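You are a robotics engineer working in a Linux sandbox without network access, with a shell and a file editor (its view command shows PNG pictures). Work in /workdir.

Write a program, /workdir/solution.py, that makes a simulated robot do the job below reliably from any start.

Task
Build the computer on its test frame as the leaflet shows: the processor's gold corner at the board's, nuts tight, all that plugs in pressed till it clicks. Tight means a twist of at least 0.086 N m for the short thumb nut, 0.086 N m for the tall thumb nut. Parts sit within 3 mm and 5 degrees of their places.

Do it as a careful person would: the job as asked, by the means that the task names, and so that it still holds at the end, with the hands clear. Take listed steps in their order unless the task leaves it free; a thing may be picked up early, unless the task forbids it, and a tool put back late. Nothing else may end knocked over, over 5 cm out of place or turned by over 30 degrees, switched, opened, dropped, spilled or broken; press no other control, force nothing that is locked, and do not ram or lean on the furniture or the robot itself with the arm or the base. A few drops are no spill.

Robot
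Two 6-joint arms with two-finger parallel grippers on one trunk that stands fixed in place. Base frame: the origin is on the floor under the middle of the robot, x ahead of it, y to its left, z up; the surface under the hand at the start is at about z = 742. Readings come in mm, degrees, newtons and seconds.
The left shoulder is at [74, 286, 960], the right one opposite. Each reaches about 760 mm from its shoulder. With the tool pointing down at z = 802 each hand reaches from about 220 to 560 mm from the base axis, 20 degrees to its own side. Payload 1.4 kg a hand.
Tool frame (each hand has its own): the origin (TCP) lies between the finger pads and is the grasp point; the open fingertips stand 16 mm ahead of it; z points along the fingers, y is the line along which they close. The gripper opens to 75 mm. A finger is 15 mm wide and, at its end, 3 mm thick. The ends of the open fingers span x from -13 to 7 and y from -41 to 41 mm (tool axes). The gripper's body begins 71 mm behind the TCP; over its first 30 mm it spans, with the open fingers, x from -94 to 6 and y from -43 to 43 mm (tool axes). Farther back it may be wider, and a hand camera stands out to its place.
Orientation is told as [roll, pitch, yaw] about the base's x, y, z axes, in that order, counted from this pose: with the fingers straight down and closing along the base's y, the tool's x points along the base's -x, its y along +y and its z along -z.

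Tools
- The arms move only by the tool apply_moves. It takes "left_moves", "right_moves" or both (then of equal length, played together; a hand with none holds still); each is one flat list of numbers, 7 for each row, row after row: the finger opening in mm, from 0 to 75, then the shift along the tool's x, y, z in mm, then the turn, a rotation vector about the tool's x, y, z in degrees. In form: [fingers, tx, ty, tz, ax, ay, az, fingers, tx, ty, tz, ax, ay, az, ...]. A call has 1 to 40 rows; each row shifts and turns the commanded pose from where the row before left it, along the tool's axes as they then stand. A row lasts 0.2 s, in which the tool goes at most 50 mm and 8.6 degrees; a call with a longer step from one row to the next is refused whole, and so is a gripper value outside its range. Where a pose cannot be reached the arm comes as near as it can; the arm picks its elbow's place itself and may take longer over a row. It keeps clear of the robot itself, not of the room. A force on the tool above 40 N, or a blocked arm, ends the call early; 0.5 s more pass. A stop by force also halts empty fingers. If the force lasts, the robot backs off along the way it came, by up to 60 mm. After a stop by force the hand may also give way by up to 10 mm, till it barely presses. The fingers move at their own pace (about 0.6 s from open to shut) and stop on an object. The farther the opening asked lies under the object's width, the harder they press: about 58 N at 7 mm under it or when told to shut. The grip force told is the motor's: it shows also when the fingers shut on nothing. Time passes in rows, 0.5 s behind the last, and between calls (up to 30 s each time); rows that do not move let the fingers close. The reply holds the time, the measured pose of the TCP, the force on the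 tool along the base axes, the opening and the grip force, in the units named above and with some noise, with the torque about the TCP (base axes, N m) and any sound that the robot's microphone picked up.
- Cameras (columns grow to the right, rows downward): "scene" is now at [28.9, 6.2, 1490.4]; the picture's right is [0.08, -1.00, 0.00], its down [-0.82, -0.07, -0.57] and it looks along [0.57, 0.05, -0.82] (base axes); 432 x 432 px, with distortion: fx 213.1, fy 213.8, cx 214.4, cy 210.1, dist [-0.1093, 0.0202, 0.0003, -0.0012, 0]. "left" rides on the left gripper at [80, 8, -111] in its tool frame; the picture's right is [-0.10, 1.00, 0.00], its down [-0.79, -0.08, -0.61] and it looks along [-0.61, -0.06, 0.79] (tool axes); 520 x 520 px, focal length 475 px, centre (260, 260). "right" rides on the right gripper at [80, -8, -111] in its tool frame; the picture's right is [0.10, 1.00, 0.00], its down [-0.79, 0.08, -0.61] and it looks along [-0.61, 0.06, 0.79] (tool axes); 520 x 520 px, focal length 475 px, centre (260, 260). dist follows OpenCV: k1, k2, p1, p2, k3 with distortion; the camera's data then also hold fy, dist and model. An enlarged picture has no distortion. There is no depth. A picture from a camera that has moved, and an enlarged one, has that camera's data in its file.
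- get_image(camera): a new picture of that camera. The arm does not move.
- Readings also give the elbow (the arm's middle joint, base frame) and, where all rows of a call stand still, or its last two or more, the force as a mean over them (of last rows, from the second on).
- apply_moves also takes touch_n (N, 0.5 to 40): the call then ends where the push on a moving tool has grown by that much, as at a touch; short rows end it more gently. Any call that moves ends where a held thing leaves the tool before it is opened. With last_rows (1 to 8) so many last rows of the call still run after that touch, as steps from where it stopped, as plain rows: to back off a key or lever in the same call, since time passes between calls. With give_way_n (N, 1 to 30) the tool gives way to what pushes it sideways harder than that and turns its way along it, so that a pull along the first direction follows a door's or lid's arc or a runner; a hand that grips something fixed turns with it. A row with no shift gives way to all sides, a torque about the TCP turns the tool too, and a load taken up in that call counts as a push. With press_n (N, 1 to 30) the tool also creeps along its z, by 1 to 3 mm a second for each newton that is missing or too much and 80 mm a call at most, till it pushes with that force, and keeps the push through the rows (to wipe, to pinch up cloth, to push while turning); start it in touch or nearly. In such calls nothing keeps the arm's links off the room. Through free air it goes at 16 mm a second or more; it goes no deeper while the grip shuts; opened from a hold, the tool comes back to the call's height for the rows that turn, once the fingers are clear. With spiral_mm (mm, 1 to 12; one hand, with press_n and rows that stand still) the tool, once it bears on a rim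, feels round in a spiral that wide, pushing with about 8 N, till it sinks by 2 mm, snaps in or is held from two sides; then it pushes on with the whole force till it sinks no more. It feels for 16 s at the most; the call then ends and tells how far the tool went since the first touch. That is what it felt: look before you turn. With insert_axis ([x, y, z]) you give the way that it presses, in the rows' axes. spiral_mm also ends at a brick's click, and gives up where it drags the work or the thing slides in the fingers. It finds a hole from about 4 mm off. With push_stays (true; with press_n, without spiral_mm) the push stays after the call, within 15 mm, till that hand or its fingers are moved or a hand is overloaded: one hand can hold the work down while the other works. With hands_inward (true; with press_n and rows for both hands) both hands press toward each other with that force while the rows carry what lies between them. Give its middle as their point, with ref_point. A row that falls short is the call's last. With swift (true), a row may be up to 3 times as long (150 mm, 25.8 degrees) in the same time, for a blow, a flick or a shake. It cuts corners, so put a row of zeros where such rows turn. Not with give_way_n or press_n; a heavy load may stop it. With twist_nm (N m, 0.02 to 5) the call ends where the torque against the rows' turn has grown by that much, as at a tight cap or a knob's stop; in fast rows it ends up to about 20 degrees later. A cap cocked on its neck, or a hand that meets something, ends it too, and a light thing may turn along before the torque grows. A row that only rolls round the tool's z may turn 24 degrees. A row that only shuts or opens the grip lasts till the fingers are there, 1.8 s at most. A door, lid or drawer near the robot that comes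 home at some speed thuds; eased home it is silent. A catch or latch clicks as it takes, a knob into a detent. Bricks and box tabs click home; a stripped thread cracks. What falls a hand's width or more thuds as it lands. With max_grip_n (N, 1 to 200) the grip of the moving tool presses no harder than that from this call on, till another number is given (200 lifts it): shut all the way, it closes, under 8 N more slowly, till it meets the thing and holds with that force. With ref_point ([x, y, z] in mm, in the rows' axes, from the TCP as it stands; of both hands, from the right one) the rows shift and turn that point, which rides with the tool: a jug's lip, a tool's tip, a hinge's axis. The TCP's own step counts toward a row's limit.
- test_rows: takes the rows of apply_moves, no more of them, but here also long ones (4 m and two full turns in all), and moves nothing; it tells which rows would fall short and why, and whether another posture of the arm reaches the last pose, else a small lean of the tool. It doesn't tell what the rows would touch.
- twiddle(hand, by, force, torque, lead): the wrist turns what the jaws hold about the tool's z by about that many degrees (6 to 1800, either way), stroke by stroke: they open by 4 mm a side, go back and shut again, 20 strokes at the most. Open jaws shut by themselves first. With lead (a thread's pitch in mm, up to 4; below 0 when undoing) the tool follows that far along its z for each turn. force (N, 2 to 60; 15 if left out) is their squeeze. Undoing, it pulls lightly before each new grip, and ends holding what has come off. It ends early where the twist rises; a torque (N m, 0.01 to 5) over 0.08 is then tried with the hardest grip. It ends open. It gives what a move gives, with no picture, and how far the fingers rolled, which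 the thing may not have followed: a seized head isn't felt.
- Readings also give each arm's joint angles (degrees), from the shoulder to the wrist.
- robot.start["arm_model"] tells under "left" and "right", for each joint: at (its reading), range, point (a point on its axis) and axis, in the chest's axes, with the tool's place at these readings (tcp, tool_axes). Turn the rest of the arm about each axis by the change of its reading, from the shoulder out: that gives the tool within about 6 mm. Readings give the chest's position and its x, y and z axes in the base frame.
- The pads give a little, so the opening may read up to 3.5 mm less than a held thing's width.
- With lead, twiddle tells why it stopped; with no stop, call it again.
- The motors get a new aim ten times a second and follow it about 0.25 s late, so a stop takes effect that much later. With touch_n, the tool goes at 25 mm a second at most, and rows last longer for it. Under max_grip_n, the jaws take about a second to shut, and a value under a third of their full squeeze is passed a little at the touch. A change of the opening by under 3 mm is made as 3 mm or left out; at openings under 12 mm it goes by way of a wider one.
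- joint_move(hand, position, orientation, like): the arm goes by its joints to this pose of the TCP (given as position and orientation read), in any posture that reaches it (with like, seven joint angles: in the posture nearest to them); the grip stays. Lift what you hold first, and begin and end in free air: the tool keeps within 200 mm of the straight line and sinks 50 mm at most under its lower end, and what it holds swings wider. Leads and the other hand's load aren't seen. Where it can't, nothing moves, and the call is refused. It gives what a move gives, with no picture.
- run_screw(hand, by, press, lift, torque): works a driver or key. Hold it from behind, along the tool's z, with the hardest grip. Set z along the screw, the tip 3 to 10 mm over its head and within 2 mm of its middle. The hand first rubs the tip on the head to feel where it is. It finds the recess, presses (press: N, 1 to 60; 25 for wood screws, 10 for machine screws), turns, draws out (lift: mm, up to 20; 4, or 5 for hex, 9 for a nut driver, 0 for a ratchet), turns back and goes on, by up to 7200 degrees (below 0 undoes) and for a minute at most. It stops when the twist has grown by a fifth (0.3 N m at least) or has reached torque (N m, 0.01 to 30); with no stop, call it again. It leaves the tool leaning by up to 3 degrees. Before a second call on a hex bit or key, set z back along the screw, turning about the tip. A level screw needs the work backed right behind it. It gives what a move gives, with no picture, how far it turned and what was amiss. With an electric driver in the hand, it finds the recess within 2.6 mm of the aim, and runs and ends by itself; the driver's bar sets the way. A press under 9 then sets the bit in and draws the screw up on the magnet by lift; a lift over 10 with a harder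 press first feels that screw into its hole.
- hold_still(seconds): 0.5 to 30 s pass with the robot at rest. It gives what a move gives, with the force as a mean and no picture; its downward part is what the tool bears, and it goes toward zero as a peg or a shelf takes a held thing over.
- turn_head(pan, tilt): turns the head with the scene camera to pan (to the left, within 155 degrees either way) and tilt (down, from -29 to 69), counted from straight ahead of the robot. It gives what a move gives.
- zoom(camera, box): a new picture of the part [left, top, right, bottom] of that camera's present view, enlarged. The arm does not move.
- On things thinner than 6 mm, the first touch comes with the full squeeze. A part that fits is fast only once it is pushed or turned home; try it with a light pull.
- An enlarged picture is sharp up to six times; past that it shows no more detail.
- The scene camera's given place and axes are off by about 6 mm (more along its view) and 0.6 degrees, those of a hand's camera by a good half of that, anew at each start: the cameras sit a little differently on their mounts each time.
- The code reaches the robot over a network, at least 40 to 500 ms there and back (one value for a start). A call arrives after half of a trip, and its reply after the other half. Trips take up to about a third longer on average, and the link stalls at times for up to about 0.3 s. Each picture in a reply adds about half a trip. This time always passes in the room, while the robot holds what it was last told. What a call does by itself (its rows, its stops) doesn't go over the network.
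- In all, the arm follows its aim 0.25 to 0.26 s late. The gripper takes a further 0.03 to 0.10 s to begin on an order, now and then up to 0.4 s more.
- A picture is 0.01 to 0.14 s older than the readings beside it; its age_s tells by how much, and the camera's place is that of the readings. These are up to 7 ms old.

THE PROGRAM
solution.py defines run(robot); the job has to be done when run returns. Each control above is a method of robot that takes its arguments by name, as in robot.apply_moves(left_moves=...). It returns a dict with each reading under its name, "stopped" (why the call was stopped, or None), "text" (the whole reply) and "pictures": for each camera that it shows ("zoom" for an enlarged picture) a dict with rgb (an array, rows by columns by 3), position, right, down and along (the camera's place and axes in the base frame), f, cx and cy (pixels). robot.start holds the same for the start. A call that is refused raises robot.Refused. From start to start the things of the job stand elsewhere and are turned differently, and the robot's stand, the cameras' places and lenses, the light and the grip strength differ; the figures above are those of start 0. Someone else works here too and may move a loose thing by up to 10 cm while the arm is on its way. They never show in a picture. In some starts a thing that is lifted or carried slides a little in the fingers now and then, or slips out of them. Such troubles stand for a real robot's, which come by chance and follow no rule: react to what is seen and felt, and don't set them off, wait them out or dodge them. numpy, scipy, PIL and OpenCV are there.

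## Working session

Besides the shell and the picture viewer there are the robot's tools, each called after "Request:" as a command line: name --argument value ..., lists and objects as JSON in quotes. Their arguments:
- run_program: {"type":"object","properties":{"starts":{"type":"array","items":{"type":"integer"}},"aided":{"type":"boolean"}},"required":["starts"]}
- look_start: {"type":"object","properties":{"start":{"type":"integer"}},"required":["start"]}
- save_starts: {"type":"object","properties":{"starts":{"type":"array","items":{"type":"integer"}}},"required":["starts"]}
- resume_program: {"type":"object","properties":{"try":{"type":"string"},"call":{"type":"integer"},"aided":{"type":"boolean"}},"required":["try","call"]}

Start 0 reads:
time_s: 0.0
left_position: [268.7, 52.0, 999.7]
left_orientation: [0.0, -0.3, -0.2]
left_contact_force: [0.0, -0.7, 0.3]
left_wrist_torque: [0.01, -0.01, -0.01]
left_finger_gap: 74.9
left_grip_force: 0.1
left_joint angles: [44.6, 18.2, 0.0, 78.8, 82.7, 90.2, 44.4]
left_elbow: [132.8, 228.0, 1211.1]
right_position: [338.2, -273.3, 959.3]
right_orientation: [0.3, 0.3, 0.0]
right_contact_force: [-0.1, -0.1, -0.3]
right_wrist_torque: [-0.01, 0.02, 0.0]
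right_finger_gap: 74.9
right_grip_force: 0.0
right_joint angles: [4.6, 11.6, 0.0, 96.5, 72.2, 89.7, 4.5]
right_elbow: [133.0, -294.1, 1219.2]
chest position: [0.0, -0.1, 960.0]
chest axes: [[1.0, 0.0, 0.0], [0.0, 1.0, 0.0], [0.0, 0.0, 1.0]]
head pan, tilt: [4.7, 55.3]
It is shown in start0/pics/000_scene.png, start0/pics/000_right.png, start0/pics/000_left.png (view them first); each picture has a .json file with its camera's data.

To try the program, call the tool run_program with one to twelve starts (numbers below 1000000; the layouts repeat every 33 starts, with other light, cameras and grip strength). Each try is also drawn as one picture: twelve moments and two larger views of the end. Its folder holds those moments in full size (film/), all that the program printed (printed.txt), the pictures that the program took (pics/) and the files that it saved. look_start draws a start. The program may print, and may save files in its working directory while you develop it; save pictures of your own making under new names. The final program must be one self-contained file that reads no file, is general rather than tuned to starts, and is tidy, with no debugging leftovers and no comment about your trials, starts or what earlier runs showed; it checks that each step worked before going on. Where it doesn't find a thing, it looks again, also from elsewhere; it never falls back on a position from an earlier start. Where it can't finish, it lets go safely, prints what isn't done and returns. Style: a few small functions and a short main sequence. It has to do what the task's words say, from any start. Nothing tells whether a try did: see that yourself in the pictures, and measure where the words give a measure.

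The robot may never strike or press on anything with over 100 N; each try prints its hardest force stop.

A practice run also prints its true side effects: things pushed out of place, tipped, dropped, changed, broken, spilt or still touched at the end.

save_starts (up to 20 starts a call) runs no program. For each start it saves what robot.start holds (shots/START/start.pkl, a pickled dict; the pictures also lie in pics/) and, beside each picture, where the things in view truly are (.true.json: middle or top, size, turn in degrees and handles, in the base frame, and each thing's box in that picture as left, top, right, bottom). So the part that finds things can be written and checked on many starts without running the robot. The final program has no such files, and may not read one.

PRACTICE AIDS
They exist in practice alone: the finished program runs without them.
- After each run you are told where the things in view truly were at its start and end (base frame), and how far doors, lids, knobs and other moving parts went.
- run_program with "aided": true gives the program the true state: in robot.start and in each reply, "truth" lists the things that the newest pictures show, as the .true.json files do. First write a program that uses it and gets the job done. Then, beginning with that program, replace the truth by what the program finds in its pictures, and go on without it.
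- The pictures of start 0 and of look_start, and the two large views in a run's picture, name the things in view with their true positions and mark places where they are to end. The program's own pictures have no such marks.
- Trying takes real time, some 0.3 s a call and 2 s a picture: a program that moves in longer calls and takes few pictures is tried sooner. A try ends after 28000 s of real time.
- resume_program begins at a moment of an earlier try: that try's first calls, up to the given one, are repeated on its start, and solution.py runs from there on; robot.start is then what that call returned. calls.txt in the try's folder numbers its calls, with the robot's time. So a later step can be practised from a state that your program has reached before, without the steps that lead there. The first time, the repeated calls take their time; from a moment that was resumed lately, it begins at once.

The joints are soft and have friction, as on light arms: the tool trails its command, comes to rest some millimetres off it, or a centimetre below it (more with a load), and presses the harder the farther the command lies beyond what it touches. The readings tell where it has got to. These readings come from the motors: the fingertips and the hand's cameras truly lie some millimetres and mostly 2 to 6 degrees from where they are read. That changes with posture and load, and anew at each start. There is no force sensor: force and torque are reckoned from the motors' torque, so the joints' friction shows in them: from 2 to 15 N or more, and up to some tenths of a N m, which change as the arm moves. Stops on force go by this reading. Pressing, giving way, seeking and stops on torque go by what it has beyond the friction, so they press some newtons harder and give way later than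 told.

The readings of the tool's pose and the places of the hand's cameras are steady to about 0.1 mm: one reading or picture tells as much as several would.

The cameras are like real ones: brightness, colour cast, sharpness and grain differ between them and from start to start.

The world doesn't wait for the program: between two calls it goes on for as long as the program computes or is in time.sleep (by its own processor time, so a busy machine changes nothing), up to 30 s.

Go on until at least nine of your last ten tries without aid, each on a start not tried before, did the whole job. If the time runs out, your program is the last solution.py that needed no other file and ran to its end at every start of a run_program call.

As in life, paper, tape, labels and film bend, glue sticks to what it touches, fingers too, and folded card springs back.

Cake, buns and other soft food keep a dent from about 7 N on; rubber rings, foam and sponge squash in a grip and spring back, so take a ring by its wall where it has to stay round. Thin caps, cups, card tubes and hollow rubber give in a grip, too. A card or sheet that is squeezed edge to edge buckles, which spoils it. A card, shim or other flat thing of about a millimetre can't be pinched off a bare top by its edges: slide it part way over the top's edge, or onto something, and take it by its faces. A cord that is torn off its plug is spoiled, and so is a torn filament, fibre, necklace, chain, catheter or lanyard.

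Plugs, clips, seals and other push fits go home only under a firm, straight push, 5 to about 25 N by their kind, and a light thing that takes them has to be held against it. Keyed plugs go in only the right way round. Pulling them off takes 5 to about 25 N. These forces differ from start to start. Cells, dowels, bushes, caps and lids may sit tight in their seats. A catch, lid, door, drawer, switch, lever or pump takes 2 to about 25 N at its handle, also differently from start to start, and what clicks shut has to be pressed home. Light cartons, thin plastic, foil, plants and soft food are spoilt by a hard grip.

```bash
cd /workdir; ls -laR . | head -60; cat start0/pics/*.json; nproc; python3 -V; python3 -c "import cv2, scipy, numpy; print(cv2.__version__, scipy.__version__, numpy.__version__)"
```

```text
.:
total 16
drwxr-xr-x  4 agent agent 4096 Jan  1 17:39 .
drwxr-xr-x 22 root  root  4096 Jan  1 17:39 ..
drwxr-xr-x  2 agent agent 4096 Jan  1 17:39 pics
drwxr-xr-x  3 agent agent 4096 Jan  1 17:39 start0

./pics:
total 8
drwxr-xr-x 2 agent agent 4096 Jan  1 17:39 .
drwxr-xr-x 4 agent agent 4096 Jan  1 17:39 ..

./start0:
total 12
drwxr-xr-x 3 agent agent 4096 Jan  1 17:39 .
drwxr-xr-x 4 agent agent 4096 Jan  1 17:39 ..
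drwxr-xr-x 2 agent agent 4096 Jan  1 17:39 pics

./start0/pics:
total 1108
drwxr-xr-x 2 agent agent   4096 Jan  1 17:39 .
drwxr-xr-x 3 agent agent   4096 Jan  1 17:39 ..
-rw-r--r-- 1 agent agent    196 Jan  1  1970 000_left.json
-rw-r--r-- 1 agent agent 385528 Jan  1  1970 000_left.png
-rw-r--r-- 1 agent agent    196 Jan  1  1970 000_right.json
-rw-r--r-- 1 agent agent 406578 Jan  1  1970 000_right.png
-rw-r--r-- 1 agent agent    272 Jan  1  1970 000_scene.json
-rw-r--r-- 1 agent agent 312472 Jan  1  1970 000_scene.png
{"position": [188.1, 60.2, 1110.4], "right": [0.102, 0.9948, -0.0001], "down": [0.7822, -0.0801, 0.6178], "along": [0.6145, -0.0631, -0.7863], "f": 474.7, "cx": 260.0, "cy": 260.0, "age_s": 0.121}{"position": [258.7, -282.0, 1071.6], "right": [-0.097, 0.9953, 0.0057], "down": [0.7891, 0.0734, 0.6099], "along": [0.6065, 0.0636, -0.7925], "f": 474.7, "cx": 260.0, "cy": 260.0, "age_s": 0.109}{"position": [28.9, 6.2, 1490.4], "right": [0.0822, -0.9966, 0.0], "down": [-0.8194, -0.0676, -0.5692], "along": [0.5673, 0.0468, -0.8222], "f": 213.1, "cx": 214.4, "cy": 210.1, "fy": 213.8, "dist": [-0.1093, 0.0202, 0.0003, -0.0012, 0], "model": "radial", "age_s": 0.127}2
Python 3.13.15
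4.12.0 1.16.1 2.3.5
```

View /workdir/start0/pics/000_scene.png

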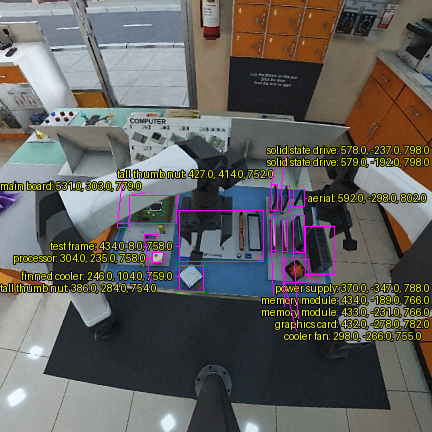

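View /workdir/start0/pics/000_right.png

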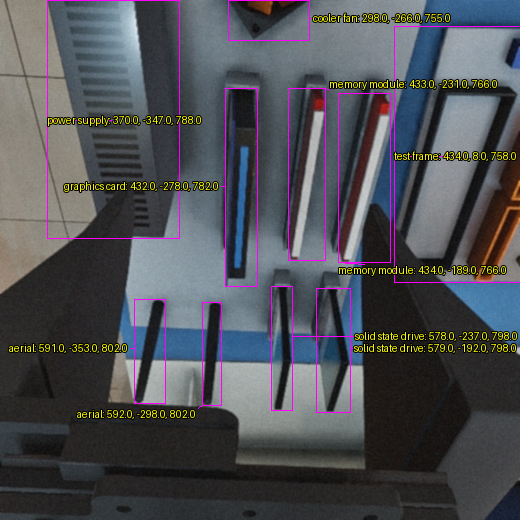

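View /workdir/start0/pics/000_left.png

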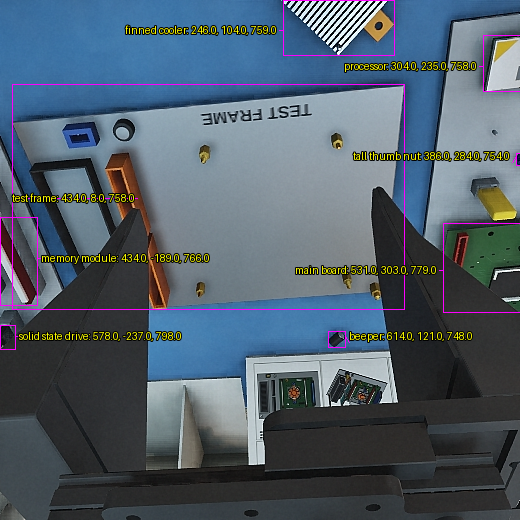

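Request:
save_starts --starts '[0,1,2,3,4,5,6,7,8,9,10,11,12,13,14,15,16,17,18,19]'

```text
shots/0: start.pkl, pics/000_scene.true.json, pics/000_right.true.json, pics/000_left.true.json
shots/1: start.pkl, pics/000_scene.true.json, pics/000_right.true.json, pics/000_left.true.json
shots/2: start.pkl, pics/000_scene.true.json, pics/000_right.true.json, pics/000_left.true.json
shots/3: start.pkl, pics/000_scene.true.json, pics/000_right.true.json, pics/000_left.true.json
shots/4: start.pkl, pics/000_scene.true.json, pics/000_right.true.json, pics/000_left.true.json
shots/5: start.pkl, pics/000_scene.true.json, pics/000_right.true.json, pics/000_left.true.json
shots/6: start.pkl, pics/000_scene.true.json, pics/000_right.true.json, pics/000_left.true.json
shots/7: start.pkl, pics/000_scene.true.json, pics/000_right.true.json, pics/000_left.true.json
shots/8: start.pkl, pics/000_scene.true.json, pics/000_right.true.json, pics/000_left.true.json
shots/9: start.pkl, pics/000_scene.true.json, pics/000_right.true.json, pics/000_left.true.json
shots/10: start.pkl, pics/000_scene.true.json, pics/000_right.true.json, pics/000_left.true.json
shots/11: start.pkl, pics/000_scene.true.json, pics/000_right.true.json, pics/000_left.true.json
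shots/12: start.pkl, pics/000_scene.true.json, pics/000_right.true.json, pics/000_left.true.json
shots/13: start.pkl, pics/000_scene.true.json, pics/000_right.true.json, pics/000_left.true.json
shots/14: start.pkl, pics/000_scene.true.json, pics/000_right.true.json, pics/000_left.true.json
shots/15: start.pkl, pics/000_scene.true.json, pics/000_right.true.json, pics/000_left.true.json
shots/16: start.pkl, pics/000_scene.true.json, pics/000_right.true.json, pics/000_left.true.json
shots/17: start.pkl, pics/000_scene.true.json, pics/000_right.true.json, pics/000_left.true.json
shots/18: start.pkl, pics/000_scene.true.json, pics/000_right.true.json, pics/000_left.true.json
shots/19: start.pkl, pics/000_scene.true.json, pics/000_right.true.json, pics/000_left.true.json
```

Request:
look_start --start 1

```text
time_s: 0.0
left_position: [270.5, 43.4, 989.1]
left_orientation: [0.0, -0.4, -0.2]
left_contact_force: [0.2, -0.5, 0.5]
left_wrist_torque: [0.01, -0.02, -0.01]
left_finger_gap: 75.0
left_grip_force: 0.1
left_joint angles: [45.4, 19.7, 0.0, 79.2, 80.8, 90.3, 45.2]
left_elbow: [137.1, 221.8, 1208.9]
right_position: [300.7, -254.7, 1015.1]
right_orientation: [0.2, 0.3, -0.1]
right_contact_force: [-1.3, 0.5, 0.5]
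right_wrist_torque: [0.04, 0.02, 0.0]
right_finger_gap: 75.0
right_grip_force: 0.2
right_joint angles: [8.9, 4.2, 0.0, 92.4, 83.7, 89.7, 8.9]
right_elbow: [99.1, -293.9, 1223.1]
chest position: [-0.0, -0.0, 960.0]
chest axes: [[1.0, 0.0, 0.0], [0.0, 1.0, 0.0], [0.0, 0.0, 1.0]]
head pan, tilt: [-2.9, 60.5]
pictures: runs/002_start1/pics/000_scene.png, runs/002_start1/pics/000_right.png, runs/002_start1/pics/000_left.png
```

```bash
cd /workdir; ls shots/0 shots/0/pics; cat shots/0/pics/000_scene.true.json; echo; python3 -c "
import pickle
s=pickle.load(open('shots/0/start.pkl','rb'))
for k,v in s.items():
    if k=='pictures':
        for c,p in v.items(): print(c,{a:(b if a!='rgb' else b.shape) for a,b in p.items()})
    else: print(k,v)
"
```

```text
shots/0:
pics
start.pkl

shots/0/pics:
000_left.json
000_left.png
000_left.true.json
000_right.json
000_right.png
000_right.true.json
000_scene.json
000_scene.png
000_scene.true.json
{"time_s": 0.0, "things": [{"name": "test frame", "centre": [434.0, 8.0, 758.0], "size": [310.0, 220.0, 33.0], "yaw": -88.0, "tilt": 0, "foot_top_z": [742.0, 775.0], "box": [179, 210, 263, 261]}, {"name": "main board", "centre": [531.0, 303.0, 779.0], "size": [170.0, 170.0, 35.0], "yaw": -87.0, "tilt": 0, "foot_top_z": [762.0, 797.0], "box": [129, 195, 176, 223]}, {"name": "processor", "centre": [304.0, 235.0, 758.0], "size": [38.0, 38.0, 4.0], "yaw": 3.0, "tilt": 0, "foot_top_z": [756.0, 760.0], "box": [152, 252, 164, 262]}, {"name": "finned cooler", "centre": [246.0, 104.0, 759.0], "size": [58.0, 106.0, 35.0], "yaw": -43.0, "tilt": 0, "foot_top_z": [742.0, 777.0], "box": [179, 265, 203, 291]}, {"name": "power supply", "centre": [370.0, -347.0, 788.0], "size": [40.0, 150.0, 81.0], "yaw": -89.0, "tilt": 0, "foot_top_z": [748.0, 829.0], "box":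 [305, 226, 334, 274]}, {"name": "tall thumb nut", "centre": [427.0, 414.0, 752.0], "size": [16.0, 16.0, 42.0], "yaw": 89.0, "tilt": 95, "foot_top_z": [742.0, 761.0], "box": [117, 223, 128, 227]}, {"name": "memory module", "centre": [434.0, -189.0, 766.0], "size": [6.0, 133.0, 37.0], "yaw": -91.0, "tilt": 2, "foot_top_z": [748.0, 785.0], "box": [271, 217, 275, 250]}, {"name": "solid state drive", "centre": [579.0, -192.0, 798.0], "size": [7.0, 70.0, 100.0], "yaw": -91.0, "tilt": 0, "foot_top_z": [748.0, 848.0], "box": [271, 184, 277, 210]}, {"name": "aerial", "centre": [592.0, -298.0, 802.0], "size": [12.0, 12.0, 108.0], "yaw": -91.0, "tilt": 0, "foot_top_z": [748.0, 856.0], "box": [293, 189, 304, 206]}, {"name": "tall thumb nut", "centre": [386.0, 284.0, 754.0], "size": [16.0, 16.0, 42.0], "yaw": -167.0, "tilt": 85, "foot_top_z": [742.0, 767.0], "box": [144, 234, 156, 239]}, {"name": "memory module", "centre": [433.0, -231.0, 766.0], "size": [6.0, 133.0, 37.0], "yaw": -91.0, "tilt": 2, "foot_top_z": [748.0, 785.0], "box": [282, 219, 287, 251]}, {"name": "solid state drive", "centre": [578.0, -237.0, 798.0], "size": [7.0, 70.0, 100.0], "yaw": -91.0, "tilt": 0, "foot_top_z": [748.0, 848.0], "box": [281, 185, 289, 211]}, {"name": "aerial", "centre": [591.0, -353.0, 802.0], "size": [12.0, 12.0, 108.0], "yaw": -91.0, "tilt": 0, "foot_top_z": [748.0, 856.0]}, {"name": "graphics card", "centre": [432.0, -278.0, 782.0], "size": [15.0, 130.0, 69.0], "yaw": -91.0, "tilt": 3, "foot_top_z": [747.0, 817.0], "box": [293, 215, 304, 252]}, {"name": "cooler fan", "centre": [298.0, -266.0, 755.0], "size": [60.0, 60.0, 15.0], "yaw": -143.0, "tilt": 0, "foot_top_z": [748.0, 763.0], "box": [284, 259, 308, 282]}, {"name": "beeper", "centre": [614.0, 121.0, 748.0], "size": [12.0, 12.0, 16.0],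 "yaw": -38.0, "tilt": 90, "foot_top_z": [742.0, 754.0]}]}
stopped None
text time_s: 0.0
left_position: [268.7, 52.0, 999.7]
left_orientation: [0.0, -0.3, -0.2]
left_contact_force: [0.0, -0.7, 0.3]
left_wrist_torque: [0.01, -0.01, -0.01]
left_finger_gap: 74.9
left_grip_force: 0.1
left_joint angles: [44.6, 18.2, 0.0, 78.8, 82.7, 90.2, 44.4]
left_elbow: [132.8, 228.0, 1211.1]
right_position: [338.2, -273.3, 959.3]
right_orientation: [0.3, 0.3, 0.0]
right_contact_force: [-0.1, -0.1, -0.3]
right_wrist_torque: [-0.01, 0.02, 0.0]
right_finger_gap: 74.9
right_grip_force: 0.0
right_joint angles: [4.6, 11.6, 0.0, 96.5, 72.2, 89.7, 4.5]
right_elbow: [133.0, -294.1, 1219.2]
chest position: [0.0, -0.1, 960.0]
chest axes: [[1.0, 0.0, 0.0], [0.0, 1.0, 0.0], [0.0, 0.0, 1.0]]
head pan, tilt: [4.7, 55.3]
time_s 0.0
left_position [268.7, 52.0, 999.7]
left_orientation [0.0, -0.3, -0.2]
left_contact_force [0.0, -0.7, 0.3]
left_wrist_torque [0.01, -0.01, -0.01]
left_finger_gap 74.9
left_grip_force 0.1
left_joint angles [44.6, 18.2, 0.0, 78.8, 82.7, 90.2, 44.4]
left_elbow [132.8, 228.0, 1211.1]
right_position [338.2, -273.3, 959.3]
right_orientation [0.3, 0.3, 0.0]
right_contact_force [-0.1, -0.1, -0.3]
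right_wrist_torque [-0.01, 0.02, 0.0]
right_finger_gap 74.9
right_grip_force 0.0
right_joint angles [4.6, 11.6, 0.0, 96.5, 72.2, 89.7, 4.5]
right_elbow [133.0, -294.1, 1219.2]
chest position [0.0, -0.1, 960.0]
chest axes [[1.0, 0.0, 0.0], [0.0, 1.0, 0.0], [0.0, 0.0, 1.0]]
head pan, tilt [4.7, 55.3]
scene {'position': array([  28.9,    6.2, 1490.4]), 'right': array([ 0.0822, -0.9966,  0.    ]), 'down': array([-0.8194, -0.0676, -0.5692]), 'along': array([ 0.5673,  0.0468, -0.8222]), 'f': 213.1, 'cx': 214.4, 'cy': 210.1, 'fy': 213.8, 'dist': array([-0.1093,  0.0202,  0.0003, -0.0012,  0.    ]), 'model': 'radial', 'age_s': 0.127, 'rgb': (432, 432, 3)}
right {'position': array([ 258.7, -282. , 1071.6]), 'right': array([-0.097 ,  0.9953,  0.0057]), 'down': array([0.7891, 0.0734, 0.6099]), 'along': array([ 0.6065,  0.0636, -0.7925]), 'f': 474.7, 'cx': 260.0, 'cy': 260.0, 'age_s': 0.109, 'rgb': (520, 520, 3)}
left {'position': array([ 188.1,   60.2, 1110.4]), 'right': array([ 1.020e-01,  9.948e-01, -1.000e-04]), 'down': array([ 0.7822, -0.0801,  0.6178]), 'along': array([ 0.6145, -0.0631, -0.7863]), 'f': 474.7, 'cx': 260.0, 'cy': 260.0, 'age_s': 0.121, 'rgb': (520, 520, 3)}
arm_model {'left': {'at': [44.6, 18.24, 0.0, 78.81, 82.69, 90.23, 44.38], 'range': [[-148.0, 173.0], [-88.0, 118.0], [0.0, 0.0], [2.0, 175.0], [-88.0, 88.0], [2.0, 178.0], [-118.0, 118.0]], 'point': [[60.0, 300.0, -40.9], [74.2, 285.9, 0.0], [74.2, 285.9, 0.0], [133.1, 227.9, 250.7], [311.4, 52.0, 280.2], [339.8, 24.1, 206.4], [311.9, 51.8, 170.9]], 'axis': [[0.0, 0.0, -1.0], [0.7021, 0.712, 0.0], [0.0, 0.0, 0.0], [0.7021, 0.712, 0.0], [0.7021, 0.712, 0.0], [0.712, -0.7021, 0.0046], [-0.0061, 0.0004, 1.0]], 'slides': [False, False, False, False, False, False, False], 'tcp': [268.7, 51.9, 39.7], 'tool_axes': [[-1.0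, 0.0038, -0.0061], [0.0038, 1.0, -0.0004], [0.0061, -0.0004, -1.0]]}, 'right': {'at': [4.56, 11.56, 0.0, 96.54, 72.16, 89.66, 4.55], 'range': [[-148.0, 173.0], [-88.0, 118.0], [0.0, 0.0], [2.0, 175.0], [-88.0, 88.0], [2.0, 178.0], [-118.0, 118.0]], 'point': [[60.0, -300.0, -40.9], [79.9, -298.4, 0.0], [79.9, -298.4, 0.0], [132.7, -294.2, 258.6], [383.4, -274.2, 239.6], [422.4, -271.1, 165.4], [382.9, -274.0, 130.3]], 'axis': [[0.0, 0.0, 1.0], [-0.0795, 0.9968, 0.0], [0.0, 0.0, 0.0], [-0.0795, 0.9968, 0.0], [-0.0795, 0.9968, 0.0], [-0.9968, -0.0795, 0.0043], [-0.0048, 0.0055, -1.0]], 'slides': [False, False, False, False, False, False, False], 'tcp': [338.3, -273.3, -0.5], 'tool_axes': [[-1.0, -0.0002, 0.0048], [-0.0001, 1.0, 0.0055], [-0.0048, 0.0055, -1.0]]}}
```

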